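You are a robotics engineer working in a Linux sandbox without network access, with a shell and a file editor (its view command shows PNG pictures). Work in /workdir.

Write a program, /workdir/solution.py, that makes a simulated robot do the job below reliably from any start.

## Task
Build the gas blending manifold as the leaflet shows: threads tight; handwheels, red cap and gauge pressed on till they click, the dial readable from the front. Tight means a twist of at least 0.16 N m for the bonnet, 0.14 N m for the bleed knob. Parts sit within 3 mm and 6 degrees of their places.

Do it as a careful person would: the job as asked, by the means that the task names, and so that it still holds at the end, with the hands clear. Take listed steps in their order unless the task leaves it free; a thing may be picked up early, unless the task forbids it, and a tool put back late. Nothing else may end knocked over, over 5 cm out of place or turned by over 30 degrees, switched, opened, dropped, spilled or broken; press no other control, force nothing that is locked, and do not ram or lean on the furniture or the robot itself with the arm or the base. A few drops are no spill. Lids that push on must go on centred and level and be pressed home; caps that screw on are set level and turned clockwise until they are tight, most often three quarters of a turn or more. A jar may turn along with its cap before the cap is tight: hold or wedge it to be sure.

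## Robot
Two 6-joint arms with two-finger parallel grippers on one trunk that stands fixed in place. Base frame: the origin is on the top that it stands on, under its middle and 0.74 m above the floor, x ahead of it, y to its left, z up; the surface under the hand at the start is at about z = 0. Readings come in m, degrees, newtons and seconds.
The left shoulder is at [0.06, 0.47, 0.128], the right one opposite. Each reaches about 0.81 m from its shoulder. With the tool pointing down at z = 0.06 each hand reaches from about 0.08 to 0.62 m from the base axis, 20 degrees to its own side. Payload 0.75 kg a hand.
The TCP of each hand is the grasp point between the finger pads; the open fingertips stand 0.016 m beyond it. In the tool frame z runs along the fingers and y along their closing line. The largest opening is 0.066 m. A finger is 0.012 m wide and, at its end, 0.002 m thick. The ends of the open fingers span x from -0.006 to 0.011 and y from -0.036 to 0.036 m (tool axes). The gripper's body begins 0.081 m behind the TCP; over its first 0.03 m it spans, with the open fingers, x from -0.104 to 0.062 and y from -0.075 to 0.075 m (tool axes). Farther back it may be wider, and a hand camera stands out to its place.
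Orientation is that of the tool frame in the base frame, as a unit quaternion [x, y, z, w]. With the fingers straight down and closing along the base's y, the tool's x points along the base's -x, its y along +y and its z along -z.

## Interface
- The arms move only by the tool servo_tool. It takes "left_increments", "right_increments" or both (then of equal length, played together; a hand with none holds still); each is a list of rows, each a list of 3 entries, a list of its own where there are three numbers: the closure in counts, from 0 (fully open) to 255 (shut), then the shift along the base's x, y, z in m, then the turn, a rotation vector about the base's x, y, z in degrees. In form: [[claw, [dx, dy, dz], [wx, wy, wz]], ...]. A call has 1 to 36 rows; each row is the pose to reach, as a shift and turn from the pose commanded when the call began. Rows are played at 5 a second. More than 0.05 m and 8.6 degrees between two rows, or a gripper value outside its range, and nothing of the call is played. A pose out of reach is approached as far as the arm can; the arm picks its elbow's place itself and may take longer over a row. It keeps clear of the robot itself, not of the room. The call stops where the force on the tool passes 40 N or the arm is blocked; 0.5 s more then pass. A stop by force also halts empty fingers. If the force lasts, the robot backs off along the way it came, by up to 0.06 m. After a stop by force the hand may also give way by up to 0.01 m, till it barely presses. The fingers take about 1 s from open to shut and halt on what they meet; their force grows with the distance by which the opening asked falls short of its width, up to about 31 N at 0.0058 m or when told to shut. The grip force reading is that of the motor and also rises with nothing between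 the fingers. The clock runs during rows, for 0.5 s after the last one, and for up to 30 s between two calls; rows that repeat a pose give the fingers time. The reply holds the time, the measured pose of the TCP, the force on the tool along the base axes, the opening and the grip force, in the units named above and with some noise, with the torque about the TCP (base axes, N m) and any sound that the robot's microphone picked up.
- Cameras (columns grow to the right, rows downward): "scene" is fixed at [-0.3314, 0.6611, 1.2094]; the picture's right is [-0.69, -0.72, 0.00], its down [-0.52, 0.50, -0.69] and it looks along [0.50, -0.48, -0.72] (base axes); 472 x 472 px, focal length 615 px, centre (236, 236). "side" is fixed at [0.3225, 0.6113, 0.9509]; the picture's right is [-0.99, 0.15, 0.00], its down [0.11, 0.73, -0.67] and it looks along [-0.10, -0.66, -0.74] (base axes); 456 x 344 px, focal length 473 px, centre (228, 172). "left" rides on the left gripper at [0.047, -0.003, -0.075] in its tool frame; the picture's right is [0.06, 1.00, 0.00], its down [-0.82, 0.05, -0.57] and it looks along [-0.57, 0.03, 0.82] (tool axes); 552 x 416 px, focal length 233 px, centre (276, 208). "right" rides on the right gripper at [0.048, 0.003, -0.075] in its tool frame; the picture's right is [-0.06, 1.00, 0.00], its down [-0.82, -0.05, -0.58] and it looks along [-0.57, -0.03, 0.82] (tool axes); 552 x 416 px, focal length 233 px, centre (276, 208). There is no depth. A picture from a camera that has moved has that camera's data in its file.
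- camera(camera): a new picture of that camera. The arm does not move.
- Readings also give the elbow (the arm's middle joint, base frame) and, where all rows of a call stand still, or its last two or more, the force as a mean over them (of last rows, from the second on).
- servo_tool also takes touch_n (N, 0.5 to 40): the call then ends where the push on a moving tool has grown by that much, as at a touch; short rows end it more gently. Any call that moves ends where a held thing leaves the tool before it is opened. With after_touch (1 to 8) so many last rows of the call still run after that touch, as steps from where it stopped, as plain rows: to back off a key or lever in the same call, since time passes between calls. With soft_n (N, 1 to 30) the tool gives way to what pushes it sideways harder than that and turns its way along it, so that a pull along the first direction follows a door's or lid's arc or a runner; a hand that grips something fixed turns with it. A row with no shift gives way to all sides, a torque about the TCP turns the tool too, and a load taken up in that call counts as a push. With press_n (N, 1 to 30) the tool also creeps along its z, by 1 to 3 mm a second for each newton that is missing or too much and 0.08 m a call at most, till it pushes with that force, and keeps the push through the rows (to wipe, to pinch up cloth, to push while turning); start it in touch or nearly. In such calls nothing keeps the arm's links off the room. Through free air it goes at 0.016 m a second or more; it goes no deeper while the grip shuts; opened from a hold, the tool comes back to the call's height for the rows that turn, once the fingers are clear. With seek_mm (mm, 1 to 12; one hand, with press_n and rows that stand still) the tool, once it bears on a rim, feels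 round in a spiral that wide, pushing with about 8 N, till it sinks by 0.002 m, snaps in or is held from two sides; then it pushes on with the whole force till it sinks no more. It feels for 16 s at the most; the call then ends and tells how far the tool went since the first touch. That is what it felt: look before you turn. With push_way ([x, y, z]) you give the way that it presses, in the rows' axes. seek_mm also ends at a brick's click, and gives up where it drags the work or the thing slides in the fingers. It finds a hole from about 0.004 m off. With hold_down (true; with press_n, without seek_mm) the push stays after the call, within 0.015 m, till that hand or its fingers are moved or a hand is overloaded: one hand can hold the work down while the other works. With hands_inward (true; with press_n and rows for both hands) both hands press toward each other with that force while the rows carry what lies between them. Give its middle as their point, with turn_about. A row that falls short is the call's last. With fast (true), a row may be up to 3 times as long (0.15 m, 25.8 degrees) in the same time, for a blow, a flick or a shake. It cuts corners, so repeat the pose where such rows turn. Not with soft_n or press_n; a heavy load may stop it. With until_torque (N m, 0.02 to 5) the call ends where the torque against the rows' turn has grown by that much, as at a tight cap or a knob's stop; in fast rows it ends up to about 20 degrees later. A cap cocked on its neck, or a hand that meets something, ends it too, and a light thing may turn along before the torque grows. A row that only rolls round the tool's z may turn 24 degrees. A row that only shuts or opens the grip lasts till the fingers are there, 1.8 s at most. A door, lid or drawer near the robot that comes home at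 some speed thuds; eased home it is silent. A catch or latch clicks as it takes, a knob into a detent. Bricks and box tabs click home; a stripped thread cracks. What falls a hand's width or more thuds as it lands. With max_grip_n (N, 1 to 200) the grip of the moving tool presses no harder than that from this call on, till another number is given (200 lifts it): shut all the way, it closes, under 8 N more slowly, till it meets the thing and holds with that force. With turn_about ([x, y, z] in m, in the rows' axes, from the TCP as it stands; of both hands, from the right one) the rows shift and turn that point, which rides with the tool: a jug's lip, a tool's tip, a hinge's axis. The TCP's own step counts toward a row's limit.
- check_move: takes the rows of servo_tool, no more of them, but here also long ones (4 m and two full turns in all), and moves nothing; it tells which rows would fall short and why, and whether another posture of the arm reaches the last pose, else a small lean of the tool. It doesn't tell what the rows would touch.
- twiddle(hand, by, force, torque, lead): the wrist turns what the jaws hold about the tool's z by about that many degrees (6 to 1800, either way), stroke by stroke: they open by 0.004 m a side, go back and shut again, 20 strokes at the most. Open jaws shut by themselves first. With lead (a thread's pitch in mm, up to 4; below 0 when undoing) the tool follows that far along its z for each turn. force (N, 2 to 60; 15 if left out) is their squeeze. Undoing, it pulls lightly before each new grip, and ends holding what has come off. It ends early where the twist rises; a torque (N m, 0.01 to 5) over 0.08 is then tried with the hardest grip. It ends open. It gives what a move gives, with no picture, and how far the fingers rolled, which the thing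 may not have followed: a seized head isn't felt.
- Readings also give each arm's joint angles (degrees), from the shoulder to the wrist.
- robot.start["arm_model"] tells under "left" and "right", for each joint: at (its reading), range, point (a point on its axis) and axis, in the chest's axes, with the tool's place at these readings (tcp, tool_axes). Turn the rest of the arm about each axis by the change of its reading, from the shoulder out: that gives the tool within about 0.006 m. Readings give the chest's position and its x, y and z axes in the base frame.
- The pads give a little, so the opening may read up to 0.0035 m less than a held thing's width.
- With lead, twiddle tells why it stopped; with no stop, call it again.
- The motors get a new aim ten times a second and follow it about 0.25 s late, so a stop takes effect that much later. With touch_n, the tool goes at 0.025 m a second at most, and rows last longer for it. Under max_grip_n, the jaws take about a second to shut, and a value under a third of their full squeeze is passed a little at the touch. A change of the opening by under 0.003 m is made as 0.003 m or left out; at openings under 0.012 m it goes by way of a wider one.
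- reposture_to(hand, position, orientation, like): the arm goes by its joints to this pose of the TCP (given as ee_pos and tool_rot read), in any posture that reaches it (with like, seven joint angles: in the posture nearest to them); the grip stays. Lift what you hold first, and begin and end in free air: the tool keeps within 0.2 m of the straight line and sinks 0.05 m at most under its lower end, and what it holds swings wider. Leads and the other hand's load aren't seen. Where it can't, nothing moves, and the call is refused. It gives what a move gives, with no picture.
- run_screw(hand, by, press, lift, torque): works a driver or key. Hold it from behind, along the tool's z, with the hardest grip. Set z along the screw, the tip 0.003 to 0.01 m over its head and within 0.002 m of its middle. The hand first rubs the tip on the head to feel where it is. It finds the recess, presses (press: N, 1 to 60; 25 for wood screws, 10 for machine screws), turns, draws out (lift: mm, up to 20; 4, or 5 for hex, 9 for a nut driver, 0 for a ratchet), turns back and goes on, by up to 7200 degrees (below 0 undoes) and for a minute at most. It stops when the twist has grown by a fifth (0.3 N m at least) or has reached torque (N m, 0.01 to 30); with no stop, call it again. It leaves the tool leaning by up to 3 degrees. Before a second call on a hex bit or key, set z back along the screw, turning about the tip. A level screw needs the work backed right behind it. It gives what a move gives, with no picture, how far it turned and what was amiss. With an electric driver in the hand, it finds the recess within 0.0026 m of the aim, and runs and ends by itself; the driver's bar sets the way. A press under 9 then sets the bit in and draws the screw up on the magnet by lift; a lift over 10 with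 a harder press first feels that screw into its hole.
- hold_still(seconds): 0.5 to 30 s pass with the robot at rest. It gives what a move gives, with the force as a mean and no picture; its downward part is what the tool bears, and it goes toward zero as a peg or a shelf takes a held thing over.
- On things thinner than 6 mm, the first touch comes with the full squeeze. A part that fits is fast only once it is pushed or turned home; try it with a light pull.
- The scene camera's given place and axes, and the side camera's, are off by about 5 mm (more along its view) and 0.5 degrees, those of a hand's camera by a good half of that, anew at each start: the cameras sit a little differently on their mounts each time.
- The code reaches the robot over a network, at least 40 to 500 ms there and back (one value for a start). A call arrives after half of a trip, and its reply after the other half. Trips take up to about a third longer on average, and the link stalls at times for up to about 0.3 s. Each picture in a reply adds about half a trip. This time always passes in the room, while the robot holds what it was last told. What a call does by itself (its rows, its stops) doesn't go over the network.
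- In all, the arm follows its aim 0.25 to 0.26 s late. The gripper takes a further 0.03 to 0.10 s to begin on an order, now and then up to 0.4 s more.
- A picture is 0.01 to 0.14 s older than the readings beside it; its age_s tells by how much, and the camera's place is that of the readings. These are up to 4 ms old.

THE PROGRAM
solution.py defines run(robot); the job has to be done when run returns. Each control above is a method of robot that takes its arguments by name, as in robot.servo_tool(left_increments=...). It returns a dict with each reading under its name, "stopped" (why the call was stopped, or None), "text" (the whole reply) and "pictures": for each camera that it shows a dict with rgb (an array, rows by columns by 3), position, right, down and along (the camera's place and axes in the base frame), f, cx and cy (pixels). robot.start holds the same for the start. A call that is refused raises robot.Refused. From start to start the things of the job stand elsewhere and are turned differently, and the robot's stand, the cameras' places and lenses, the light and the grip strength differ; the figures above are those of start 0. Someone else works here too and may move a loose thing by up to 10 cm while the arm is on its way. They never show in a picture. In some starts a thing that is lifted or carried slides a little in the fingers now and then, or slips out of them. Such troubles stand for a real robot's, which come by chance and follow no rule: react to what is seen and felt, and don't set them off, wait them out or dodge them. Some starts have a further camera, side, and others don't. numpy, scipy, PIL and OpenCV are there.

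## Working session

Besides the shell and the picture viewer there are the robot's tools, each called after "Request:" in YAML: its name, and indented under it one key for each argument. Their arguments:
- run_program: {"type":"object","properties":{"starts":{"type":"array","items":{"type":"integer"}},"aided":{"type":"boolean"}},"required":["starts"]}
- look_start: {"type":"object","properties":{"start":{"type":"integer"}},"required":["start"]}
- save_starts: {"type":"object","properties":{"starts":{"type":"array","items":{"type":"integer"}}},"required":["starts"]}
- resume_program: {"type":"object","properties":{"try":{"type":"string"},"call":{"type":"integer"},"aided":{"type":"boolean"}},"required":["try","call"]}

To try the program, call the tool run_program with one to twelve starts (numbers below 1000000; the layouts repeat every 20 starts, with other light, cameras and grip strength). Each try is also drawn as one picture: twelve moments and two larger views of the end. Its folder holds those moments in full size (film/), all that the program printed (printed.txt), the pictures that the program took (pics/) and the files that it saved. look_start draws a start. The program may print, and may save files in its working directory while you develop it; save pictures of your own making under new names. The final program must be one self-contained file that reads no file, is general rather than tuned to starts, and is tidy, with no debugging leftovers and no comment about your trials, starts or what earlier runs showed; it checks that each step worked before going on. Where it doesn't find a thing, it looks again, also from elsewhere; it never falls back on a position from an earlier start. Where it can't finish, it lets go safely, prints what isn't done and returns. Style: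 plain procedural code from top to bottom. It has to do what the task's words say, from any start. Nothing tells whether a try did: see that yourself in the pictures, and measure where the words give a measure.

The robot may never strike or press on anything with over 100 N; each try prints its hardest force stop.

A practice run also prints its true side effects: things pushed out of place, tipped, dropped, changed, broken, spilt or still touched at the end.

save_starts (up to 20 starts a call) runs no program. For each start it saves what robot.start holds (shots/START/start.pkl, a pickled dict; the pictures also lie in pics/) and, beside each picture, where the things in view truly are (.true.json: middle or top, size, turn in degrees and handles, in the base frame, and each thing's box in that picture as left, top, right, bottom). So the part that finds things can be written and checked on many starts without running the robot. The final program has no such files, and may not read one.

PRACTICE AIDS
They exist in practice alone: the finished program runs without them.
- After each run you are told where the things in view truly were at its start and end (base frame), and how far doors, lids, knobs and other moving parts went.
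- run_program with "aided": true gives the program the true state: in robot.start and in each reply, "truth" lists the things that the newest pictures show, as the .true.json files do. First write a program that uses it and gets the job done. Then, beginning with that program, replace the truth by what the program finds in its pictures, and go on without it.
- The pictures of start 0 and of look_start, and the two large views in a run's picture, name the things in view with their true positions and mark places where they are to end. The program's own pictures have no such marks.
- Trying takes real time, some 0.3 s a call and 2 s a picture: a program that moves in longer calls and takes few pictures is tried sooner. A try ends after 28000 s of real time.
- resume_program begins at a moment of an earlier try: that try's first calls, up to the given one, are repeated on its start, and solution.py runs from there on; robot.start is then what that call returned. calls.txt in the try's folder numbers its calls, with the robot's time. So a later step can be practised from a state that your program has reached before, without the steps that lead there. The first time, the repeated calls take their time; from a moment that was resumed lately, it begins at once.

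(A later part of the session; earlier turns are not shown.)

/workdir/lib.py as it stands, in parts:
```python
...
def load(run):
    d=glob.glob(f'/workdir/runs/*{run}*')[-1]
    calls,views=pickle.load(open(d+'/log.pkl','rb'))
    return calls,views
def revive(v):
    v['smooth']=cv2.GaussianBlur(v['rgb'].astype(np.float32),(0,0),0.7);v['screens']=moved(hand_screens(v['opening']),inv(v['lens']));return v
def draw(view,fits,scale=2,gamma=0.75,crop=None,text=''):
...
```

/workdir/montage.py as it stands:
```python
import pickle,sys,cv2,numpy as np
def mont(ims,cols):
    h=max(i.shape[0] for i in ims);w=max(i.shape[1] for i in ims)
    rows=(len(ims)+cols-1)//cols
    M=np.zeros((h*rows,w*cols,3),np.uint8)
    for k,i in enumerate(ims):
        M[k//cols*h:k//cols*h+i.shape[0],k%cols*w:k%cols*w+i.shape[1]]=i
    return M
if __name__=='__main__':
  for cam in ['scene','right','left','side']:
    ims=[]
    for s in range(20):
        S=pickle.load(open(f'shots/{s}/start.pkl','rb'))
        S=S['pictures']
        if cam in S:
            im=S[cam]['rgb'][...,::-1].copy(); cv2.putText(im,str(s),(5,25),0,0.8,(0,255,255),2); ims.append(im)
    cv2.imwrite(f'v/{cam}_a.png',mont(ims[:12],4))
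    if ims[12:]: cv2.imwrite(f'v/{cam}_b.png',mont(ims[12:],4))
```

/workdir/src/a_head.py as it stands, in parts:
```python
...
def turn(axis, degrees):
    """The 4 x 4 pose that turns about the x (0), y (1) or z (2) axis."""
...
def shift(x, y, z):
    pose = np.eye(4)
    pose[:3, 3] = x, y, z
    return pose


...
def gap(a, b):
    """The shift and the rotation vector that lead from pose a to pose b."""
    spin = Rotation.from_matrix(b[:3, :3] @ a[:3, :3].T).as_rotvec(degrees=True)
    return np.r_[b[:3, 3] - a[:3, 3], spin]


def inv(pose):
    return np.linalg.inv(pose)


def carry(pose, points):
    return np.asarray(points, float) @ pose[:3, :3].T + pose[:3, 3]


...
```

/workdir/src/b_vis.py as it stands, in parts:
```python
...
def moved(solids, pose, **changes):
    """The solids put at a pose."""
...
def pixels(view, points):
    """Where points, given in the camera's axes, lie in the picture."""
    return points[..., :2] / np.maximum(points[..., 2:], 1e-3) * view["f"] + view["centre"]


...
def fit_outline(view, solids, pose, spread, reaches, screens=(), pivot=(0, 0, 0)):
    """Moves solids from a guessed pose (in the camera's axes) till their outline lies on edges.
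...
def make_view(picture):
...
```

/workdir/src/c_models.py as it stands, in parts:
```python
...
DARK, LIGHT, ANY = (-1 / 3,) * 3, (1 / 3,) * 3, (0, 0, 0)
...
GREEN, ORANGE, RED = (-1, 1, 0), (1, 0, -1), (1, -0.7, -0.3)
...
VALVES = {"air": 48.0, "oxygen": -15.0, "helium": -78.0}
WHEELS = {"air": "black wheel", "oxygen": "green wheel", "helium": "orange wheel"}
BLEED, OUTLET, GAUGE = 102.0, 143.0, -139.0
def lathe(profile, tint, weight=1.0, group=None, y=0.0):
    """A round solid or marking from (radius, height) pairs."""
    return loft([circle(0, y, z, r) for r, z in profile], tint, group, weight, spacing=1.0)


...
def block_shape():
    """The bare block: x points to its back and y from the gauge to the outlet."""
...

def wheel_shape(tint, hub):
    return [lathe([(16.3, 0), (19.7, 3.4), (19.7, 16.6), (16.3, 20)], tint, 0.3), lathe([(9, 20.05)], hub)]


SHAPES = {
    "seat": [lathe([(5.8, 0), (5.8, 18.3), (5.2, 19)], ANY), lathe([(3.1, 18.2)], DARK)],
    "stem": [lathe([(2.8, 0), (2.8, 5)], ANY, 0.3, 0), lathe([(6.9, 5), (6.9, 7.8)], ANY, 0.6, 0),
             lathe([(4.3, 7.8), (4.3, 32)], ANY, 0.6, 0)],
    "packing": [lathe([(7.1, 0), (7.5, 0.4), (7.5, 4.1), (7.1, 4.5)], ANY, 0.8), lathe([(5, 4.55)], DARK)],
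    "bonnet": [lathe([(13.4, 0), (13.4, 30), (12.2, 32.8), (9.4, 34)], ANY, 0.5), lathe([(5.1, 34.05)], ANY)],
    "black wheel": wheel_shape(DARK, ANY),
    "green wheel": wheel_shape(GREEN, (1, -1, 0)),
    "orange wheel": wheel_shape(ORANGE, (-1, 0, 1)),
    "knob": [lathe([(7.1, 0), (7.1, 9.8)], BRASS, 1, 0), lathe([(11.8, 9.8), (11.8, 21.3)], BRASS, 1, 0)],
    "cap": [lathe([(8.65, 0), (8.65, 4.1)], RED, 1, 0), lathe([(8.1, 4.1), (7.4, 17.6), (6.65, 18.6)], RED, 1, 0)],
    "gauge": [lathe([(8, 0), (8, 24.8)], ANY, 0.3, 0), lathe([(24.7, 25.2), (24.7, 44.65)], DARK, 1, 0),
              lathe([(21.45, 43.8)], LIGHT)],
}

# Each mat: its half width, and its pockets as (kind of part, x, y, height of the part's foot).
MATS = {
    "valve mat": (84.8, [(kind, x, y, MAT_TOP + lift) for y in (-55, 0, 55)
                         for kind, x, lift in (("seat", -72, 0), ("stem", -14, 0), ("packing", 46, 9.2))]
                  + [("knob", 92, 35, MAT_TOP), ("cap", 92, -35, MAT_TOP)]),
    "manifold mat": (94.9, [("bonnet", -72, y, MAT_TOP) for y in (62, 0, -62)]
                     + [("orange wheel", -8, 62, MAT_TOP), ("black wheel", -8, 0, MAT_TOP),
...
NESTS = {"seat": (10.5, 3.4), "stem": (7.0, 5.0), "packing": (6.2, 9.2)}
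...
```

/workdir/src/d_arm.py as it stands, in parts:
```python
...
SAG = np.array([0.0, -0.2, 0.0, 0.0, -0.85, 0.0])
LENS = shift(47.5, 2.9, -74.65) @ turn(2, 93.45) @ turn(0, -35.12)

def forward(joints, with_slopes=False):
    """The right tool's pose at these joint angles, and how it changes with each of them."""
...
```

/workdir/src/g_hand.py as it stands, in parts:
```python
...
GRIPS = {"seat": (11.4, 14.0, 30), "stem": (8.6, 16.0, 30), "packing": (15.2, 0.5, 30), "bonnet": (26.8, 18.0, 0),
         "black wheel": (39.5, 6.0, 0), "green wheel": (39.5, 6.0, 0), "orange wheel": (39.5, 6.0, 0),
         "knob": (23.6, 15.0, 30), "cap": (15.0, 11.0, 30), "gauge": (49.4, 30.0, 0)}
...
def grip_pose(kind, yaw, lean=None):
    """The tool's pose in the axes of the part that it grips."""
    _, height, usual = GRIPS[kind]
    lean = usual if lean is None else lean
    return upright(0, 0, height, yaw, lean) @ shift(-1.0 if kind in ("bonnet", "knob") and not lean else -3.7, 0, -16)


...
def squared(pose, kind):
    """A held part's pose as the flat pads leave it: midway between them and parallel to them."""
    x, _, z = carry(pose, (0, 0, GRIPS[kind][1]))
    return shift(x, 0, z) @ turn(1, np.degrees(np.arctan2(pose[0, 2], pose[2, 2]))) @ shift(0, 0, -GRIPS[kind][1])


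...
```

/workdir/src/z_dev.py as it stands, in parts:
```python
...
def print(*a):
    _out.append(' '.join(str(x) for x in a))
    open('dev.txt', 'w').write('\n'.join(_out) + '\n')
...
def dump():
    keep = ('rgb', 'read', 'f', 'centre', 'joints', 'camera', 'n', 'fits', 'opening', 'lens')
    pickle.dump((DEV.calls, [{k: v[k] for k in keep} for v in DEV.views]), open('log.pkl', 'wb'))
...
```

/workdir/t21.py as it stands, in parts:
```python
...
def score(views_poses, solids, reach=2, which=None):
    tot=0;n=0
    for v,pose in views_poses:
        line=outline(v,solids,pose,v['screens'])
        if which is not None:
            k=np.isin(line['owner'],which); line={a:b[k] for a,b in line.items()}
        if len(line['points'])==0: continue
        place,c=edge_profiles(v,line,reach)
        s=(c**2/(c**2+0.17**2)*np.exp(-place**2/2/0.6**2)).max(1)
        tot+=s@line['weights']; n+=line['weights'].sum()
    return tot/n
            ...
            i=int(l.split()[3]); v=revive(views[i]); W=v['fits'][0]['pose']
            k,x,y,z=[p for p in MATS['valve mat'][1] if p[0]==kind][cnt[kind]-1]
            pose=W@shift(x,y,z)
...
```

View /workdir/v/a.png

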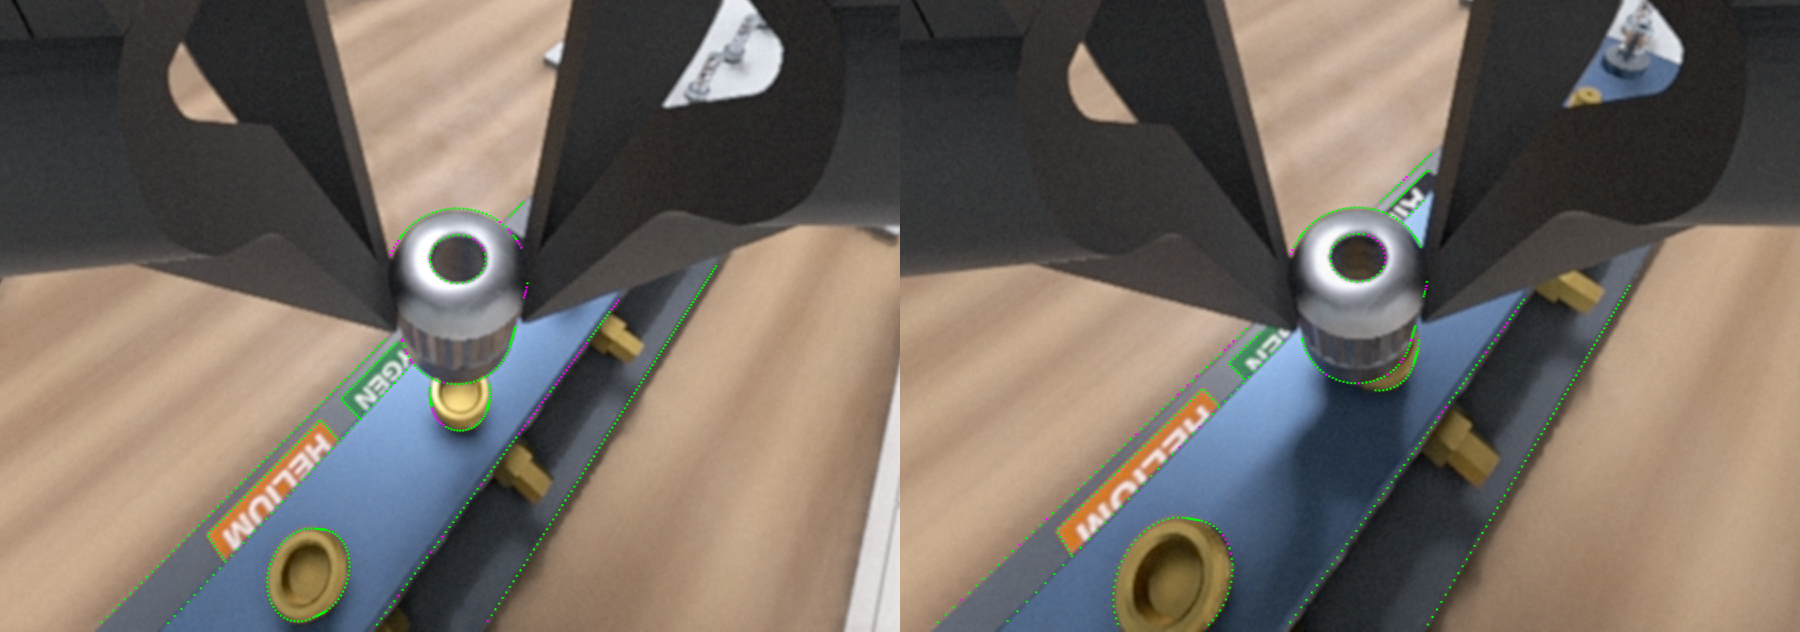

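```bash
cd /workdir && cat > t25.py <<'E'
from lib import *
import re
for run in ('021_start0','021_start2','021_start3','021_start5'):
    c,vs=load(run)
    for l in open(f'runs/{run}/dev.txt'):
        if '=====' in l: y=float(re.search(r'(-?\d+\.0) t',l).group(1))
        m=re.search(r'v(\d+)\] BLOCKED (bonnet|seat|gauge|cap)',l)
        if not m: continue
        i=int(m.group(1)); kind=m.group(2); v0=revive(vs[i]); v=revive(vs[i+1])
        W=v0['camera']@v0['fits'][0]['pose']; P=v0['fits'][-1]['pose']
        yaw={'bonnet':135,'seat':30,'gauge':90,'cap':30}[kind]
        h=GRIPS[kind][1]
        f=fit_outline(v,SHAPES[kind],P,(.3,.5,.1,.2,.2,.1),(4,2,2),v['screens'],(0,0,h))
        b=fit_outline(v,block_shape(),inv(v['camera'])@W,(2,2,1.5,.4,.4,.6),(6,3,2),v['screens']+moved(SHAPES[kind],P,margin=1.5),(0,y,58))
        A=shift(0,y,58)@turn(2,yaw)
        print(run[-1],kind,i,y,'read',gap(np.eye(4),inv(W@A)@v['camera']@P)[:5],'vision',gap(np.eye(4),inv(b['pose']@A)@f['pose'])[:3],'part',gap(np.eye(4),inv(P)@f['pose'])[:2],round(b['share'],2),round(f['share'],2))
E
python t25.py
```

```text
0 seat 22 -78.0 read [ 1.7  -0.58 -0.83 -0.22 -0.69] vision [ 1.81 -0.59 -0.87] part [0.06 0.02] 0.89 0.5
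0 bonnet 67 48.0 read [-0.87 -0.57  0.58 -0.08 -0.26] vision [-1.38 -0.52  0.73] part [-0.09 -0.05] 0.77 0.72
0 bonnet 70 48.0 read [-0.85 -0.96  0.32  0.1  -0.29] vision [-1.2  -1.11  0.58] part [-0.1  -0.07] 0.77 0.72
0 bonnet 79 -15.0 read [-1.16 -0.16  0.2  -0.06 -0.14] vision [-1.45 -0.23  0.2 ] part [-0.06 -0.08] 0.79 0.7
0 bonnet 82 -15.0 read [-1.17 -1.15 -0.03  0.14 -0.18] vision [-1.36 -1.15  0.06] part [-0.02 -0.02] 0.8 0.7
0 bonnet 91 -78.0 read [-1.16 -0.72  0.2  -0.01 -0.11] vision [-1.38 -1.01  0.5 ] part [-0.01 -0.07] 0.89 0.71
0 gauge 151 -139.0 read [ 0.75 -0.53  3.18 -0.16 -0.32] vision [0.89 0.12 4.56] part [-0.04 -0.04] 0.36 0.59
2 bonnet 64 48.0 read [ 1.05 -0.17  0.86 -0.16 -0.39] vision [ 1.55 -0.49  0.51] part [ 0.02 -0.06] 0.77 0.69
2 bonnet 67 48.0 read [ 0.89 -1.46  0.89 -0.7   0.09] vision [ 1.22 -1.7   0.54] part [ 0.06 -0.03] 0.76 0.71
2 bonnet 70 48.0 read [ 2.37 -1.14  0.72 -0.26 -0.27] vision [ 2.63 -1.1   0.44] part [-0.04  0.  ] 0.77 0.68
2 bonnet 79 -15.0 read [ 0.88 -0.48  0.3   0.17 -0.34] vision [ 1.36 -0.9   0.16] part [ 0.01 -0.06] 0.77 0.69
2 bonnet 82 -15.0 read [ 0.36 -0.63 -0.14  0.48  0.14] vision [ 0.63 -0.92 -0.38] part [-0.07 -0.04] 0.77 0.72
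2 bonnet 85 -15.0 read [ 2.23 -0.48  0.67  0.05 -0.46] vision [ 2.23 -0.8   0.32] part [-0.03 -0.02] 0.78 0.7
2 bonnet 88 -15.0 read [-0.38 -1.19  0.57 -0.09 -0.16] vision [-0.05 -1.51  0.16] part [-0.02  0.01] 0.76 0.71
2 cap 147 143.0 read [ 0.51  0.28  4.13  0.07 -0.54] vision [0.43 0.43 3.84] part [-0.11  0.12] 0.7 0.55
2 cap 150 143.0 read [ 0.99  0.76  4.15 -0.04 -0.41] vision [1.3  1.06 3.77] part [-0.03  0.08] 0.73 0.56
3 seat 16 -15.0 read [ 0.52 -0.39 -0.82  0.37  0.8 ] vision [ 0.53 -0.42 -0.94] part [-0.01 -0.02] 0.87 0.75
3 bonnet 67 48.0 read [-0.47 -0.04 -0.02 -0.19 -1.03] vision [-0.64 -0.46 -0.29] part [-0.   -0.03] 0.73 0.73
3 bonnet 82 -78.0 read [-0.96 -0.36  1.08  0.08 -0.65] vision [-1.02 -0.56  0.97] part [0.02 0.03] 0.83 0.73
3 gauge 158 -139.0 read [ 0.19 -0.63  1.6   0.32  0.25] vision [ 0.44 -0.13  2.73] part [0.01 0.08] 0.39 0.65
3 gauge 161 -139.0 read [ 0.05 -0.46  4.15  0.3   0.51] vision [ 0.15 -0.2   4.94] part [0.01 0.08] 0.4 0.64
5 seat 10 48.0 read [ 0.15  0.06 -0.65  0.4   0.23] vision [ 0.31 -0.08 -0.72] part [-0.02  0.02] 0.83 0.68
5 seat 19 -15.0 read [ 0.81 -0.63 -0.59 -0.14 -0.25] vision [ 0.63 -0.64 -0.57] part [-0.21  0.09] 0.87 0.56
5 seat 28 -78.0 read [ 0.53 -0.58 -2.05  0.5  -0.01] vision [ 0.45 -0.54 -2.02] part [-0.11 -0.03] 0.88 0.46
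5 seat 31 -78.0 read [ 0.99 -0.22 -0.99  0.17  0.05] vision [ 0.93 -0.45 -0.95] part [-0.17 -0.23] 0.88 0.57
5 bonnet 82 -15.0 read [-1.15  0.32  0.31 -0.09 -0.17] vision [-1.68  0.18  0.1 ] part [-0.05  0.01] 0.76 0.75
5 bonnet 85 -15.0 read [-0.91 -0.29  0.2   0.1  -0.87] vision [-1.48  0.08  0.03] part [-0.06  0.01] 0.76 0.74
5 gauge 141 -139.0 read [-1.59 -1.3   5.85  0.07  0.4 ] vision [-1.44 -1.18  6.27] part [-0.02  0.02] 0.46 0.69
5 gauge 144 -139.0 read [-0.06  0.11  2.81  0.21  0.43] vision [-0.08  0.48  3.24] part [-0.02  0.  ] 0.47 0.67
```

```bash
cd /workdir && python - <<'E'
from lib import *
for s in range(0,20,2):
    S=pickle.load(open(f'shots/{s}/start.pkl','rb'))
    pose=shift(*1000*np.array(S['right_ee_pos'])); pose[:3,:3]=Rotation.from_quat(S['right_tool_rot']).as_matrix()
    v=make_view(S['pictures']['right'])
    print(s,gap(LENS,inv(pose)@v['read']),v['f'],v['centre'],gap(forward(np.delete(S['right_joint angles'],2)),pose))
for run in ('021_start0','021_start2','021_start3','021_start5'):
    c,vs=load(run); D=[]
    for v in vs:
        r=c[v['n']-2][2]
        if 'right_ee_pos' not in r: continue
        pose=shift(*1000*np.array(r['right_ee_pos'])); pose[:3,:3]=Rotation.from_quat(r['right_tool_rot']).as_matrix()
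        D.append(gap(LENS,inv(pose)@v['read']))
    D=np.array(D); print(run,np.median(D,0),D.std(0))
E
```

```text
0 [-0.86 -0.6   0.19 -0.   -0.01  0.03] 232.6 [275.5 207.5] [-0.42 -0.4   0.04  0.01 -0.07  0.01]
2 [ 0.29  0.79 -0.3  -0.02  0.06  0.  ] 232.6 [275.5 207.5] [-0.44 -0.1  -0.21  0.03 -0.05  0.05]
4 [ 0.29 -0.8   0.11  0.03  0.08 -0.02] 232.6 [275.5 207.5] [-0.35 -0.31 -0.23  0.04 -0.05 -0.05]
6 [-0.57  0.18  0.09 -0.09  0.06  0.05] 232.6 [275.5 207.5] [ 0.26  0.05 -0.14 -0.06 -0.13  0.06]
8 [-0.86  0.09  0.09 -0.    0.07  0.  ] 232.6 [275.5 207.5] [-0.32 -0.25  0.3  -0.07 -0.13 -0.01]
10 [-0.25 -0.41 -0.2   0.06 -0.06  0.  ] 232.6 [275.5 207.5] [ 0.15 -0.27 -0.    0.02 -0.   -0.01]
12 [ 0.6  -0.6   0.11 -0.   -0.01 -0.04] 232.6 [275.5 207.5] [-0.13 -0.13  0.36  0.09 -0.13 -0.06]
14 [ 0.59 -0.96 -0.09 -0.03 -0.04 -0.04] 232.6 [275.5 207.5] [-0.24 -0.44  0.05 -0.03 -0.07  0.07]
16 [ 0.59  0.1  -0.09 -0.03  0.05 -0.06] 232.6 [275.5 207.5] [-0.33  0.38 -0.37  0.02  0.01  0.06]
18 [ 0.35 -0.61  0.01  0.03 -0.02  0.1 ] 232.6 [275.5 207.5] [-0.19 -0.03  0.02  0.03 -0.1   0.  ]
021_start0 [ 0.17 -0.83  0.31 -0.01 -0.03  0.01] [0.64 0.33 0.26 0.06 0.06 0.06]
021_start2 [ 0.08  0.77  0.19 -0.01 -0.03 -0.06] [0.47 0.56 0.23 0.07 0.06 0.05]
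021_start3 [-0.08 -0.61  0.19 -0.03 -0.01 -0.06] [0.53 0.31 0.29 0.06 0.06 0.06]
021_start5 [ 0.41 -0.9   0.09  0.04  0.04 -0.03] [0.53 0.34 0.26 0.06 0.07 0.06]
```

```bash
cd /workdir && python - <<'E'
from lib import *
for run in ('021_start0','021_start2','021_start3','021_start5','021_start7'):
    c,vs=load(run); D=[];A=[];E=[];ages=[]
    for v in vs:
        r=c[v['n']-2][2]
        if 'right_ee_pos' not in r: continue
        pose=shift(*1000*np.array(r['right_ee_pos'])); pose[:3,:3]=Rotation.from_quat(r['right_tool_rot']).as_matrix()
        cam=v['read']@inv(LENS)
        D.append(gap(pose,cam)); A.append(np.c_[np.eye(3),cam[:3,:3]])
        J=forward(np.delete(r['right_joint angles'],2)); E.append(np.r_[gap(J,pose)[:3],gap(J,cam)[:3]])
    D=np.array(D); A=np.array(A); E=np.array(E)
    x=np.linalg.lstsq(A.reshape(-1,6),D[:,:3].ravel(),rcond=None)[0]
    print(run,np.median(D,0),D.std(0),'| base,tool',x,(D[:,:3]-A@x).std(0),'| vs joints',E.mean(0))
print(c[vs[20]['n']-1][2]['text'][:600]); print(c[vs[20]['n']-2][2]['text'])
E
```

```text
021_start0 [ 0.77 -0.55 -0.25  0.04 -0.03 -0.01] [0.27 0.25 0.28 0.06 0.05 0.06] | base,tool [ 0.97 -0.36 -0.89  0.12 -0.06 -0.68] [0.21 0.21 0.26] | vs joints [-0.35 -0.25  0.11  0.45 -0.82 -0.19]
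021_start2 [-0.37  0.84 -0.21  0.03 -0.02  0.06] [0.25 0.23 0.21 0.06 0.06 0.06] | base,tool [-0.21  0.96 -0.85  0.04 -0.01 -0.69] [0.18 0.2  0.21] | vs joints [-0.31 -0.26  0.12 -0.67  0.57 -0.1 ]
021_start3 [ 0.74 -0.16 -0.14  0.03  0.    0.07] [0.23 0.21 0.28 0.05 0.06 0.07] | base,tool [ 0.86 -0.05 -0.71  0.06  0.04 -0.6 ] [0.19 0.18 0.28] | vs joints [-0.3  -0.24  0.09  0.42 -0.4  -0.07]
021_start5 [ 0.41 -0.98 -0.29 -0.08 -0.01  0.01] [0.25 0.22 0.24 0.06 0.05 0.06] | base,tool [ 0.62 -0.85 -0.81  0.1   0.03 -0.58] [0.19 0.19 0.24] | vs joints [-0.31 -0.25  0.13  0.11 -1.25 -0.18]
021_start7 [-0.73 -0.97 -0.29 -0.02  0.04  0.01] [0.2  0.24 0.21 0.06 0.04 0.06] | base,tool [-0.53 -0.85 -0.7   0.14  0.01 -0.48] [0.16 0.21 0.21] | vs joints [-0.29 -0.27  0.1  -1.02 -1.26 -0.2 ]
taken
t: 105.6
left_ee_pos: [0.397, 0.4696, 0.286]
left_tool_rot: [0.0, 1.0, 0.0, -0.009]
left_contact_force: [0.6, 1.7, 0.5]
left_mean force: [-0.05, 0.18, -0.1]
left_moment: [0.02, 0.01, -0.04]
left_grip_width: 0.0659
left_gripper_force: 0.0
left_joint angles: [0.1, -2.6, 0.0, 82.0, 0.0, 101.6, 0.0]
left_elbow: [0.106, 0.4702, 0.43]
right_ee_pos: [0.2489, 0.0908, 0.0339]
right_tool_rot: [-0.576, 0.778, 0.14, 0.207]
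right_contact_force: [0.7, 2.6, 0.3]
right_mean force: [0.32, 0.78, 0.43]
right_moment: [-0.25, 0.03, 0.02]
right_grip_width: 0.0109
right_gripper_force: 28.3
right_joint angles: [71.5, 35.8, 0.0, 79.4, -0.6, 36.0, -1.2]
right_elbow: [0.131, -0.258, 0.337]
right joints allow a turn about the tool's z of: [170.0, -170.0]
chest position: [-0.0001, 0.0001, 0.1281]
chest axes: [[1.0, 0.0, 0.0], [0.0, 1.0, 0.0], [0.0, 0.0, 1.0]]
```

```bash
cd /workdir && python - <<'E'
from lib import *
for run in ('021_start0','021_start2','022_start6'):
    c,vs=load(run); D=[]
    print([k for k in c[vs[5]['n']-1][2].keys()])
    for v in vs:
        r=c[v['n']-1][2]
        if 'right_ee_pos' not in r: continue
        pose=shift(*1000*np.array(r['right_ee_pos'])); pose[:3,:3]=Rotation.from_quat(r['right_tool_rot']).as_matrix()
        cam=v['read']@inv(LENS); D.append(gap(pose,cam))
    if D: D=np.array(D); print(run,len(D),np.median(D,0),D.std(0))
E
cat runs/021_start0/pics/$(ls runs/021_start0/pics | grep right.json | sed -n 20p)
```

```text
['stopped', 'text', 'taken', 'truth']
['stopped', 'text', 'taken', 'truth']
['stopped', 'text', 'taken']
{"position": [0.218, 0.0239, 0.1109], "right": [-0.9216, 0.387, 0.03], "down": [0.1896, 0.3816, 0.9046], "along": [0.3387, 0.8394, -0.4251], "f": 232.6, "cx": 276.0, "cy": 208.0, "age_s": 0.14}
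```

```bash
cd /workdir && python - <<'E'
from lib import *
import re,json
for run in ('021_start0','021_start2','021_start3','021_start5','021_start7','022_start6'):
    c,vs=load(run); D=[];A=[];C=[]
    for v in vs:
        t=c[v['n']-1][2]['text']; g=lambda k,t=t: json.loads(re.search(k+r': (\[.*\])',t).group(1))
        pose=shift(*1000*np.array(g('right_ee_pos'))); pose[:3,:3]=Rotation.from_quat(g('right_tool_rot')).as_matrix()
        cam=v['read']@inv(LENS); D.append(gap(pose,cam)); A.append(np.c_[np.eye(3),cam[:3,:3]])
        r=c[v['n']-2][2]
        if 'right_ee_pos' in r: C.append(1000*(np.array(g('right_ee_pos'))-r['right_ee_pos']))
    D=np.array(D);A=np.array(A)
    x=np.linalg.lstsq(A.reshape(-1,6),D[:,:3].ravel(),rcond=None)[0]
    xr=np.linalg.lstsq(A.reshape(-1,6),D[:,3:].ravel(),rcond=None)[0]
    print(run,len(D),x,(D[:,:3]-A@x).std(0),'rot',xr,(D[:,3:]-A@xr).std(0),'creep',np.mean(C,0),np.std(C,0))
E
```

```text
Traceback (most recent call last):
  File "<stdin>", line 7, in <module>
  File "<stdin>", line 6, in <lambda>
AttributeError: 'NoneType' object has no attribute 'group'
```

```bash
cd /workdir && python - <<'E'
from lib import *
c,vs=load('021_start7')
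n=vs[20]['n']
for k in (n-2,n-1): print(c[k][0], repr(c[k][2]['text'][:200]))
E
```

```text
servo_tool 't: 105.6\nleft_ee_pos: [0.397, 0.4696, 0.286]\nleft_tool_rot: [0.0, 1.0, 0.0, -0.009]\nleft_contact_force: [0.6, 1.7, 0.5]\nleft_mean force: [-0.05, 0.18, -0.1]\nleft_moment: [0.02, 0.01, -0.04]\nleft_grip_'
camera 'taken'
```

```bash
cd /workdir && cat > t26.py <<'E'
from lib import *
import re
# gather, per pick: pre-grip views, grip view, hover views
def gather(runs):
    out=[]
    for run in runs:
        c,vs=load(run); cur=None
        for l in open(f'runs/{run}/dev.txt'):
            m=re.search(r'===== (.*) (-?\d+\.0) t',l)
            if m: cur=dict(run=run,kind=m.group(1),y=float(m.group(2)),pre=[],hover=[],grip=None,done=None,blocked=False); out.append(cur); stage=0; continue
            if cur is None: continue
            m=re.search(r'v(\d+)\] (.*)',l)
            if 'closed pos' in l: stage=1
            if not m: continue
            v=vs[int(m.group(1))]; t=m.group(2)
            if 'sight' in t and ' mat' in t: cur['pre'].append(v)
            elif t.startswith('in hand'): cur['grip']=v
            elif 'BLOCKED' in t: cur['blocked']=True
            elif '  down' in t: stage=2
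            elif 'sight block' in t and stage==1: cur['hover'].append(v)
            elif 'sight block' in t: cur['done']=v
    return [p for p in out if p['grip'] is not None]
if __name__=='__main__':
    P=gather(['021_start0','021_start2','021_start3','021_start5','021_start7'])
    pickle.dump(P,open('/tmp/picks.pkl','wb'))
    ims=[]
    for kind in ('seat','stem','packing','knob'):
        Q=[p for p in P if p['kind']==kind]
        for p in Q[::max(1,len(Q)//5)][:5]:
            v=p['hover'][1]; c=pixels(v,carry(inv(v['lens']),(3.7,0,18)))
            ims.append(draw(v,v['fits'][-1:],5,crop=(*c,38),text=p['run'][-1]))
    cv2.imwrite('v/a.png',mont(ims,5))
E
python t26.py
```

```text
(no output)
```

View /workdir/v/a.png

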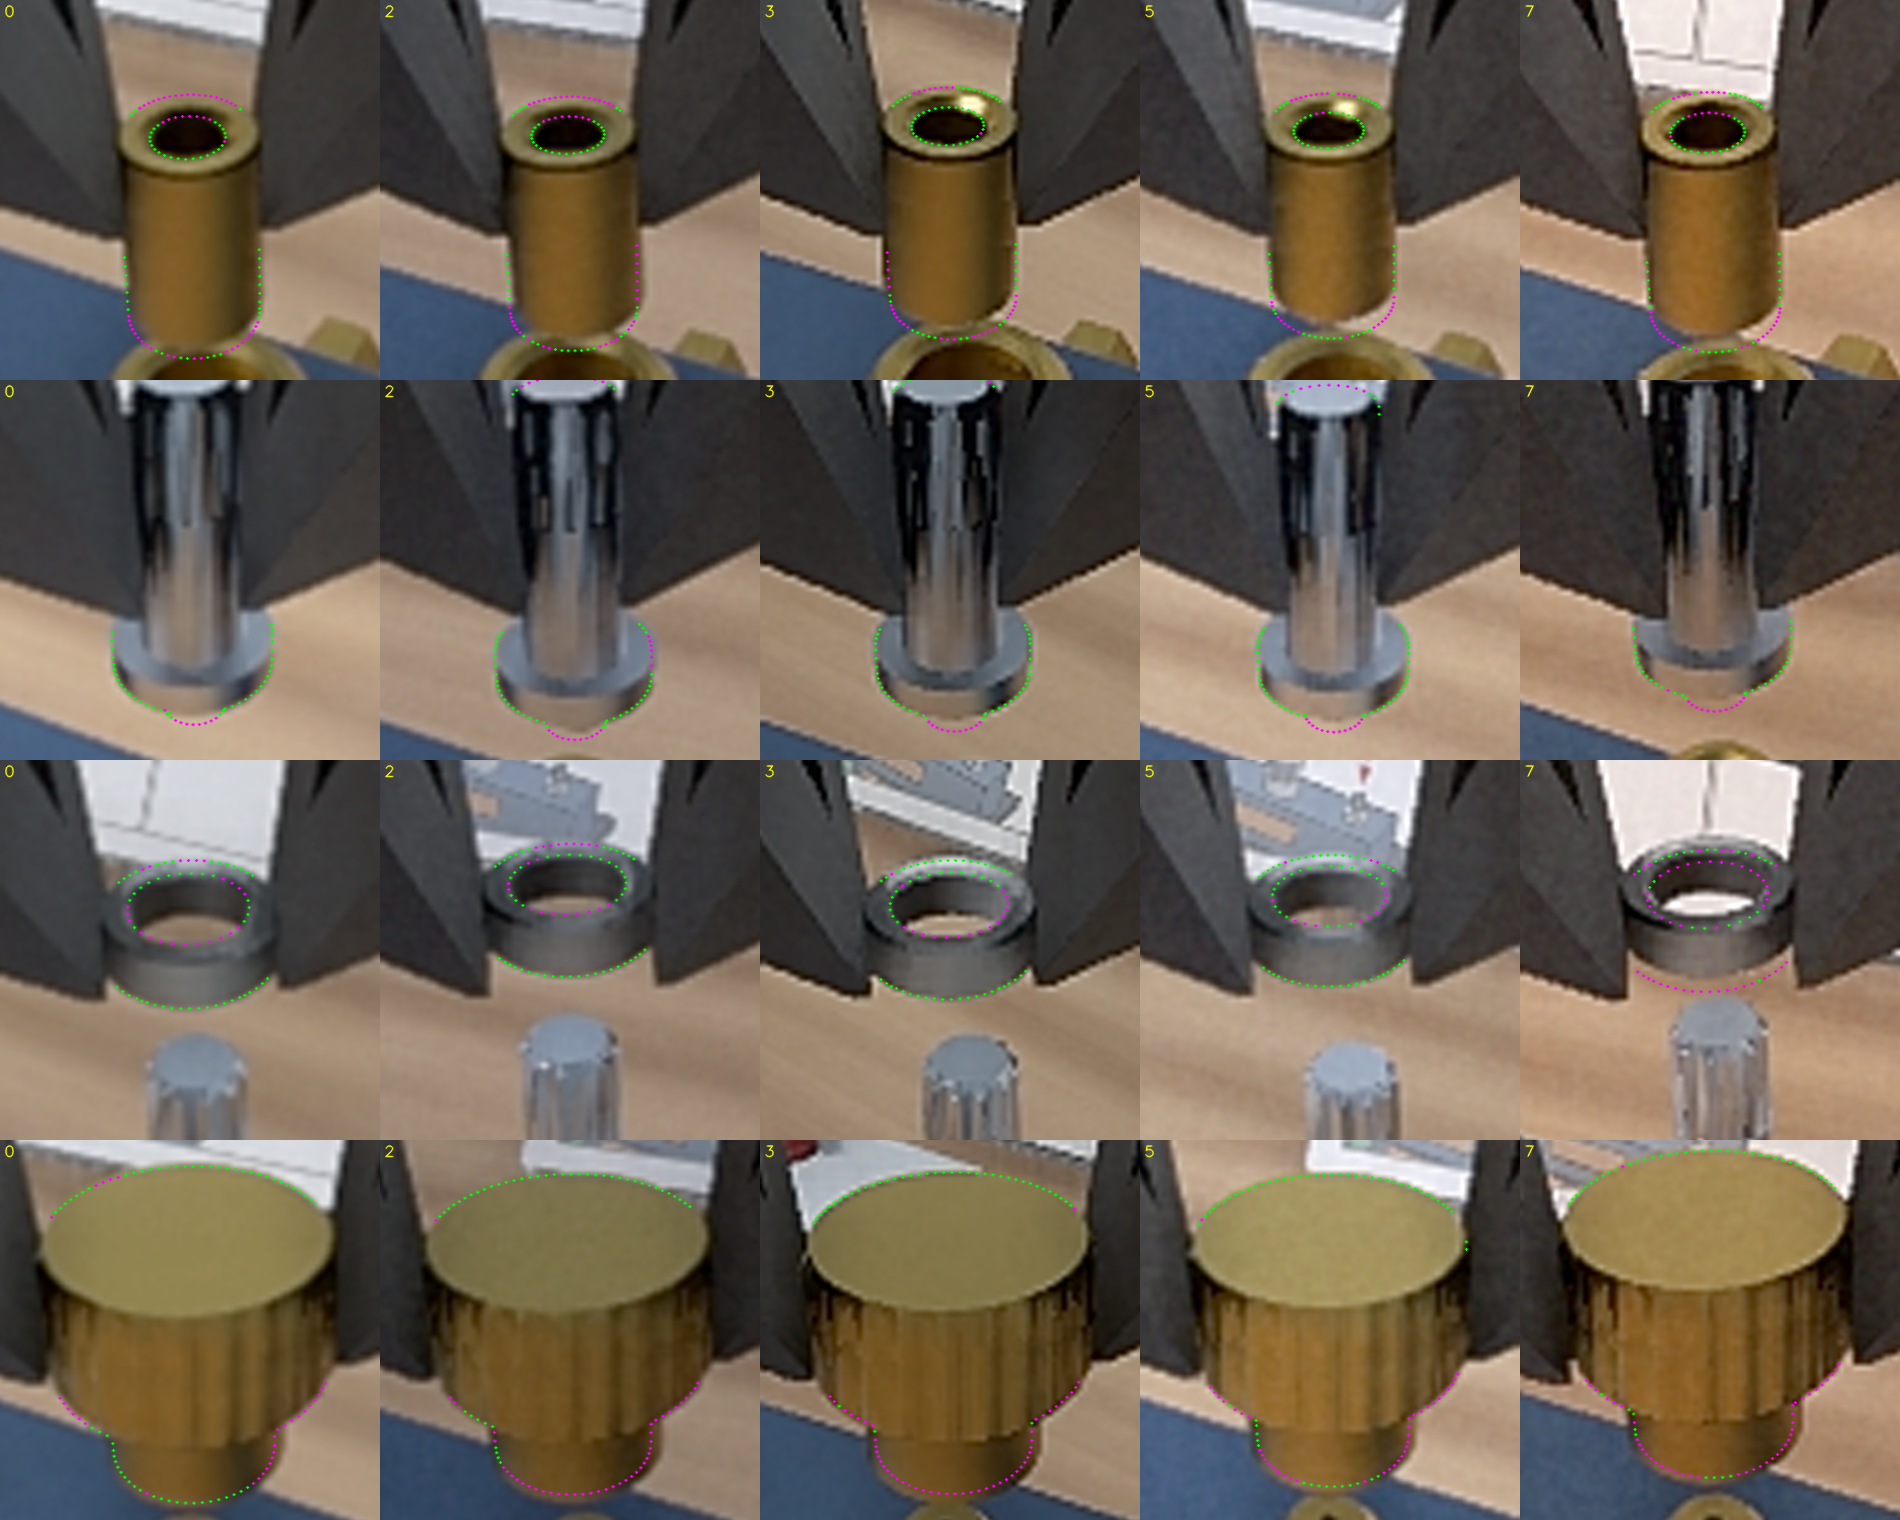

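```bash
cd /workdir && cat > t27.py <<'E'
from lib import *
import sys
exec(open('t21.py').read().split("data={")[0].split('\n',2)[2].replace("v['screens'])","v['screens']+v.get('more',[]))"))
P=pickle.load(open('/tmp/picks.pkl','rb'))
POCK=MATS['valve mat'][1]+MATS['manifold mat'][1]
def nest(kind):
    if kind not in NESTS: return []
    r,h=NESTS[kind]; z={'packing':-9.2}.get(kind,0)
    return moved([lathe([(r,0),(r,h)],ANY)],shift(0,0,z))
def collect(kind):
    out=[];cnt={}
    for p in P:
        if p['kind']!=kind: continue
        k=cnt[p['run']]=cnt.get(p['run'],-1)+1
        _,x,y,z=[q for q in POCK if q[0]==kind][k]
        Ws=[v['camera']@v['fits'][0]['pose']@shift(x,y,z) for v in p['pre']]
        if np.linalg.norm(gap(*Ws)[:3])>0.9: continue
        for v,W in zip(p['pre'],Ws):
            revive(v); v['more']=moved(nest(kind),inv(v['camera'])@W,margin=0.2); out.append((v,inv(v['camera'])@W,0))
        W=Ws[1].copy(); W[:3,3]=(Ws[0][:3,3]+Ws[1][:3,3])/2
        g=p['grip']; T=squared(g['lens']@inv(g['camera'])@W,kind)
        if kind=='green wheel' and p['run'][-1]=='3': continue
        for v in p['hover'][:2]:
            revive(v); out.append((v,inv(v['lens'])@T,1))
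    return out
def tune(kind,make,p0,rounds=3):
    data=collect(kind); p=np.array(p0,float)
    def fits(p): return [fit_outline(v,make(p),Q,(.5,.1,.02,.02,.02,.02) if h else (.15,.15,.02,.02,.02,.02),(4,2,2),v['screens']+v.get('more',[])) for v,Q,h in data]
    for it in range(rounds):
        F=fits(p); d=[(v,f['pose']) for (v,_,_),f in zip(data,F)][::1]
        if len(d)>32: d=[d[i] for i in np.random.RandomState(it).permutation(len(d))[:32]]
        for j in range(len(p)):
            cand=p[j]+np.arange(-4,5)*(.25 if it<1 else .12 if it<2 else .07)
            sc=[score(d,make(np.r_[p[:j],a,p[j+1:]])) for a in cand]
            p[j]=cand[np.argmax(sc)]
    F=fits(p); H=np.array([h for _,_,h in data])>0
    G=np.array([gap(np.eye(4),inv(Q)@f['pose'])[:2] for (v,Q,h),f in zip(data,F)]); S=np.array([f['share'] for f in F])
    print(kind,np.round(p,2).tolist(),'n',len(data),'share mat',round(S[~H].mean(),2),'hand',round(S[H].mean(),2),round(S[H].min(),2),'off mat',G[~H].mean(0),G[~H].std(0),'hand',G[H].mean(0),G[H].std(0),flush=True)
M={
'seat':(lambda p:[lathe([(p[0]-1,0),(p[0],p[1]),(p[0],p[2]),(p[0]-.5,p[2]+.5)],ANY),lathe([(p[3],p[4])],DARK),lathe([(p[5],p[6])],LIGHT,0.6)],[5.8,1.5,18.3,3.1,18.2,5.3,18.9]),
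'stem':(lambda p:[lathe([(p[0],p[1]),(p[0],p[2])],ANY,.6,0),lathe([(p[3],p[2]),(p[3],p[4])],ANY,.6,0),lathe([(p[5],p[6])],ANY),lathe([(p[0],p[7])],ANY,.6)],[6.9,5,7.8,4.3,32,3.7,32.6,7.85]),
'packing':(lambda p:[lathe([(p[0]-.4,p[1]),(p[0],p[1]+.4),(p[0],p[2]-.4),(p[0]-.4,p[2])],ANY),lathe([(p[3],p[4])],ANY)],[7.5,0,4.5,5,4.55]),
'knob':(lambda p:[lathe([(p[0],p[1]),(p[0],p[2])],ANY,1,0),lathe([(p[3],p[2]),(p[3],p[4])],ANY,1,0),lathe([(p[5],p[6])],ANY)],[7.6,0,9.8,12,21.3,11.8,21.5]),
'bonnet':(lambda p:[lathe([(p[0],p[1]),(p[2],p[3]),(p[2],p[4]),(p[5],32.8),(9.4,34)],ANY,.5),lathe([(p[6],p[7])],ANY)],[12.8,0,13.4,8,30,12.2,5.1,34.05]),
'green wheel':(lambda p:[lathe([(p[0]-3.4,0),(p[0],p[1]),(p[0],p[2]),(p[0]-3.4,20)],GREEN,.3),lathe([(p[3],p[4])],(1,-1,0))],[19.7,3.4,16.6,9,20.05]),
}
for k in sys.argv[1:]: tune(k,*M[k])
E
export OMP_NUM_THREADS=1 OPENBLAS_NUM_THREADS=1; (python t27.py seat stem knob > /tmp/a.txt 2>&1 &  python t27.py packing bonnet "green wheel" > /tmp/b.txt 2>&1; wait); cat /tmp/a.txt /tmp/b.txt
```

```text
seat [5.8, 1.36, 18.35, 3.1, 18.01, 5.48, 18.71] n 60 share mat 0.74 hand 0.68 0.51 off mat [-0.01  0.  ] [0.01 0.03] hand [ 0.19 -0.01] [0.33 0.02]
stem [6.97, 4.75, 7.78, 4.37, 31.99, 3.45, 32.73, 7.67] n 60 share mat 0.85 hand 0.83 0.71 off mat [ 0.01 -0.03] [0.03 0.04] hand [-0.1  -0.01] [0.34 0.01]
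knob [7.91, -0.37, 9.49, 12.07, 21.36, 11.73, 21.69] n 12 share mat 0.79 hand 0.9 0.81 off mat [0.13 0.07] [0.04 0.05] hand [ 0.13 -0.03] [0.71 0.01]
packing [7.75, 0.18, 4.68, 5.0, 4.48] n 56 share mat 0.72 hand 0.68 0.21 off mat [-0.02 -0.04] [0.03 0.03] hand [ 0.01 -0.  ] [0.3  0.01]
bonnet [13.3, 0.39, 13.47, 8.16, 29.81, 12.32, 5.29, 34.68] n 56 share mat 0.74 hand 0.86 0.69 off mat [-0.04 -0.  ] [0.03 0.02] hand [ 0.18 -0.02] [0.53 0.02]
green wheel [20.15, 5.09, 16.58, 8.93, 20.05] n 18 share mat 0.7 hand 0.71 0.7 off mat [-0.05  0.07] [0.07 0.04] hand [ 0.06 -0.03] [0.12 0.02]
```

```bash
cd /workdir && python - <<'E'
p='src/c_models.py'; s=open(p).read()
a=s.index('def wheel_shape'); b=s.index('# Each mat:')
s=s[:a]+'''def wheel_shape(tint, hub):
    return [lathe([(16.7, 0), (20, 5), (20, 16.6), (16.7, 20)], tint, 0.3), lathe([(8.95, 20.05)], hub)]


SHAPES = {
    "seat": [lathe([(4.8, 0), (5.8, 1.35), (5.8, 18.35), (5.3, 18.85)], ANY), lathe([(3.1, 18)], DARK),
             lathe([(5.5, 18.7)], LIGHT, 0.6)],
    "stem": [lathe([(7, 4.75), (7, 7.8)], ANY, 0.6, 0), lathe([(4.35, 7.8), (4.35, 32), (3.6, 32.7)], ANY, 0.6, 0),
             lathe([(3.45, 32.75)], ANY), lathe([(7, 7.7)], ANY, 0.6)],
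    "packing": [lathe([(7.35, 0.2), (7.75, 0.6), (7.75, 4.3), (7.35, 4.7)], ANY), lathe([(5, 4.5)], ANY)],
    "bonnet": [lathe([(13.3, 0.3), (13.5, 8), (13.5, 29.8), (12.3, 32.8), (9.4, 34)], ANY, 0.5),
               lathe([(5.3, 34.6)], ANY)],
    "black wheel": wheel_shape(DARK, ANY),
    "green wheel": wheel_shape(GREEN, (1, -1, 0)),
    "orange wheel": wheel_shape(ORANGE, (-1, 0, 1)),
    "knob": [lathe([(7.9, -0.3), (7.9, 9.5)], ANY, 1, 0), lathe([(12.05, 9.5), (12.05, 21.4)], ANY, 1, 0),
             lathe([(11.75, 21.7)], ANY)],
    "cap": [lathe([(8.65, 0), (8.65, 4.1)], RED, 1, 0), lathe([(8.1, 4.1), (7.4, 17.6), (6.65, 18.6)], RED, 1, 0)],
    "gauge": [lathe([(8, 0), (8, 25.2)], ANY, 0.3, 0), lathe([(24.7, 25.2), (24.7, 44.65)], DARK, 1, 0),
              lathe([(21.45, 43.8)], LIGHT)],
}

'''+s[b:]
s=s.replace("LENS = shift(47.5, 2.9, -74.65)","LENS = shift(47.6, 2.9, -75.2)") if "LENS = shift(47.5" in s else s
open(p,'w').write(s)
p='src/d_arm.py'; s=open(p).read()
s=s.replace("LENS = shift(47.5, 2.9, -74.65)","LENS = shift(47.6, 2.9, -75.2)"); open(p,'w').write(s)
E
cat > t28.py <<'E'
from lib import *
import json
P=pickle.load(open('/tmp/picks.pkl','rb'))
def held(v,kind,T,spread,reach=(4,2,2)):
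    h=GRIPS[kind][1]
    f=fit_outline(v,SHAPES[kind],inv(v['lens'])@T,(spread[0],.02,spread[1],.02,spread[2],.02),reach,v['screens'],(0,0,h))
    return squared(v['lens']@f['pose'],kind),f
def diff(T,U,kind):
    h=GRIPS[kind][1]; return gap(np.eye(4),inv(T@shift(0,0,h))@U@shift(0,0,h))[[0,2,4]]
if __name__=='__main__':
  for kind in SHAPES:
    D=[];S=[]
    for p in P:
        if p['kind']!=kind: continue
        g=revive(p['grip']); T0=squared(g['lens']@g['fits'][-1]['pose'],kind)
        fs=[held(g,kind,T0@shift(dx,0,0),(1,.02,.02)) for dx in (0,-1.5,1.5)]
        T=max(fs,key=lambda a:a[1]['share'])[0]
        R=[held(revive(v),kind,T,(1,2,3)) for v in [g]+p['hover'][:2]]
        D.append([diff(T,U,kind) for U,f in R]); S.append([f['share'] for U,f in R])
        if kind=='green wheel' and p['run'][-1]=='3': print(np.array(D.pop()),S.pop())
    D=np.array(D); print(kind,len(D),'share',np.mean(S,0),np.min(S,0),'grip',D[:,0].mean(0),D[:,0].std(0),'hover',D[:,1:].mean((0,1)),D[:,1:].std((0,1)),'h-g',(D[:,1:]-D[:,:1]).std((0,1)))
E
python t28.py
```

```text
seat 15 share [0.64 0.7  0.69] [0.6  0.58 0.5 ] grip [-0.1   0.03  0.81] [0.13 0.07 0.41] hover [-0.08  0.04 -0.27] [0.15 0.13 0.37] h-g [0.2  0.14 0.64]
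stem 15 share [0.79 0.86 0.86] [0.71 0.77 0.72] grip [-0.12  0.11  0.07] [0.16 0.09 0.35] hover [-0.21  0.12  0.01] [0.15 0.16 0.44] h-g [0.11 0.14 0.37]
packing 15 share [0.66 0.69 0.72] [0.5  0.25 0.23] grip [-0.11  0.09 -0.79] [0.06 0.08 0.37] hover [-0.05  0.02 -0.41] [0.08 0.17 0.66] h-g [0.07 0.16 0.57]
bonnet 14 share [0.69 0.89 0.89] [0.61 0.86 0.86] grip [ 0.05 -0.13  0.12] [0.11 0.24 0.13] hover [-0.01  0.41 -0.05] [0.15 0.56 0.2 ] h-g [0.13 0.59 0.23]
black wheel 5 share [0.69 0.68 0.69] [0.64 0.62 0.62] grip [-0.49  0.4   1.21] [0.08 0.15 0.11] hover [-0.39  0.27  1.07] [0.08 0.16 0.14] h-g [0.09 0.09 0.19]
[[-0.21  0.6  -0.5 ]
 [-0.77 -2.96 -0.45]
 [-0.79 -2.98 -0.38]] [np.float64(0.7007996368358315), np.float64(0.7127724990473913), np.float64(0.7118053596429686)]
green wheel 4 share [0.69 0.7  0.71] [0.68 0.7  0.7 ] grip [-0.26  0.6  -0.19] [0.11 0.16 0.25] hover [-0.38  0.44  0.54] [0.07 0.14 0.17] h-g [0.11 0.1  0.21]
orange wheel 4 share [0.71 0.7  0.7 ] [0.7  0.69 0.69] grip [-0.27  0.3   0.42] [0.06 0.12 0.37] hover [-0.3   0.28  0.57] [0.05 0.18 0.37] h-g [0.05 0.11 0.15]
knob 5 share [0.85 0.9  0.89] [0.81 0.86 0.83] grip [-0.4   0.3  -0.03] [0.29 0.23 0.11] hover [-0.43  0.27 -0.17] [0.29 0.23 0.12] h-g [0.09 0.07 0.06]
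cap 5 share [0.53 0.41 0.51] [0.5  0.29 0.2 ] grip [-0.2   0.23 -0.58] [0.1  0.07 0.03] hover [-0.11  0.02 -0.34] [0.3  0.24 0.19] h-g [0.32 0.26 0.21]
gauge 5 share [0.75 0.72 0.67] [0.72 0.68 0.61] grip [-0.13  0.39  0.24] [0.05 0.15 0.07] hover [-0.06  0.23  0.22] [0.06 0.17 0.18] h-g [0.03 0.07 0.13]
```

```bash
cd /workdir && cat > t29.py <<'E'
from t28 import *
def multi(v,kind,T):
    R=[held(v,kind,T@shift(0,0,dz),(.5,2,2),(3,2,2)) for dz in (0,-2,-4,-6,2)]
    return max(R,key=lambda a:a[1]['share'])
for p in P:
    kind=p['kind']
    g=revive(p['grip']); T0=squared(g['lens']@g['fits'][-1]['pose'],kind)
    T=max([held(g,kind,T0@shift(dx,0,0),(1,.02,.02)) for dx in (0,-1.5,1.5)],key=lambda a:a[1]['share'])[0]
    R=[multi(revive(v),kind,T) for v in p['hover'][:2]]
    D=np.array([diff(T,U,kind) for U,f in R])
    if np.abs(D[:,:2]).max()>0.75 or np.abs(D[:,2]).max()>1.5: print(p['run'],kind,p['y'],D[0],D[1],np.round([f['share'] for U,f in R],2))
# start 4's bonnet
fs=sorted(glob.glob('runs/021_start4/pics/*right.png'))
def view(i,op):
    j=json.load(open(fs[i+1][:-3]+'json')); j['rgb']=cv2.imread(fs[i+1])[...,::-1]; v=make_view(j); v['opening']=op; return v
cp=pickle.load(open('runs/021_start4/cp_survey.pkl','rb'))
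T=inv(grip_pose('bonnet',0))
for i in (74,75,76,78,79):
    v=view(i,25.2); v['lens']=cp['lens']; revive(v); U,f=multi(v,'bonnet',T); print(i,diff(T,U,'bonnet'),round(f['share'],2))
E
python t29.py
```

```text
021_start0 bonnet -78.0 [-0.13  1.13 -0.2 ] [-0.12  1.08 -0.16] [0.89 0.87]
021_start2 cap 143.0 [ 0.01  0.16 -0.17] [-0.03 -7.23  0.03] [0.29 0.25]
021_start3 packing -78.0 [-0.07 -2.25 -0.5 ] [-0.08 -2.25 -0.42] [0.68 0.71]
021_start3 bonnet -15.0 [-0.08  0.78 -0.26] [-0.09  0.79 -0.27] [0.9  0.91]
021_start3 bonnet -78.0 [-0.12 -2.08 -0.17] [-0.19 -1.92 -0.24] [0.89 0.9 ]
021_start3 green wheel -15.0 [-0.23 -3.66 -1.16] [-0.37 -3.44 -1.07] [0.72 0.71]
74 [-0.05 -0.08 -0.14] 0.68
75 [ 0.17 -2.85  1.24] 0.91
76 [ 0.16 -2.82  1.21] 0.9
78 [ 0.26 -2.79  0.58] 0.9
79 [ 0.25 -2.81  0.64] 0.88
```

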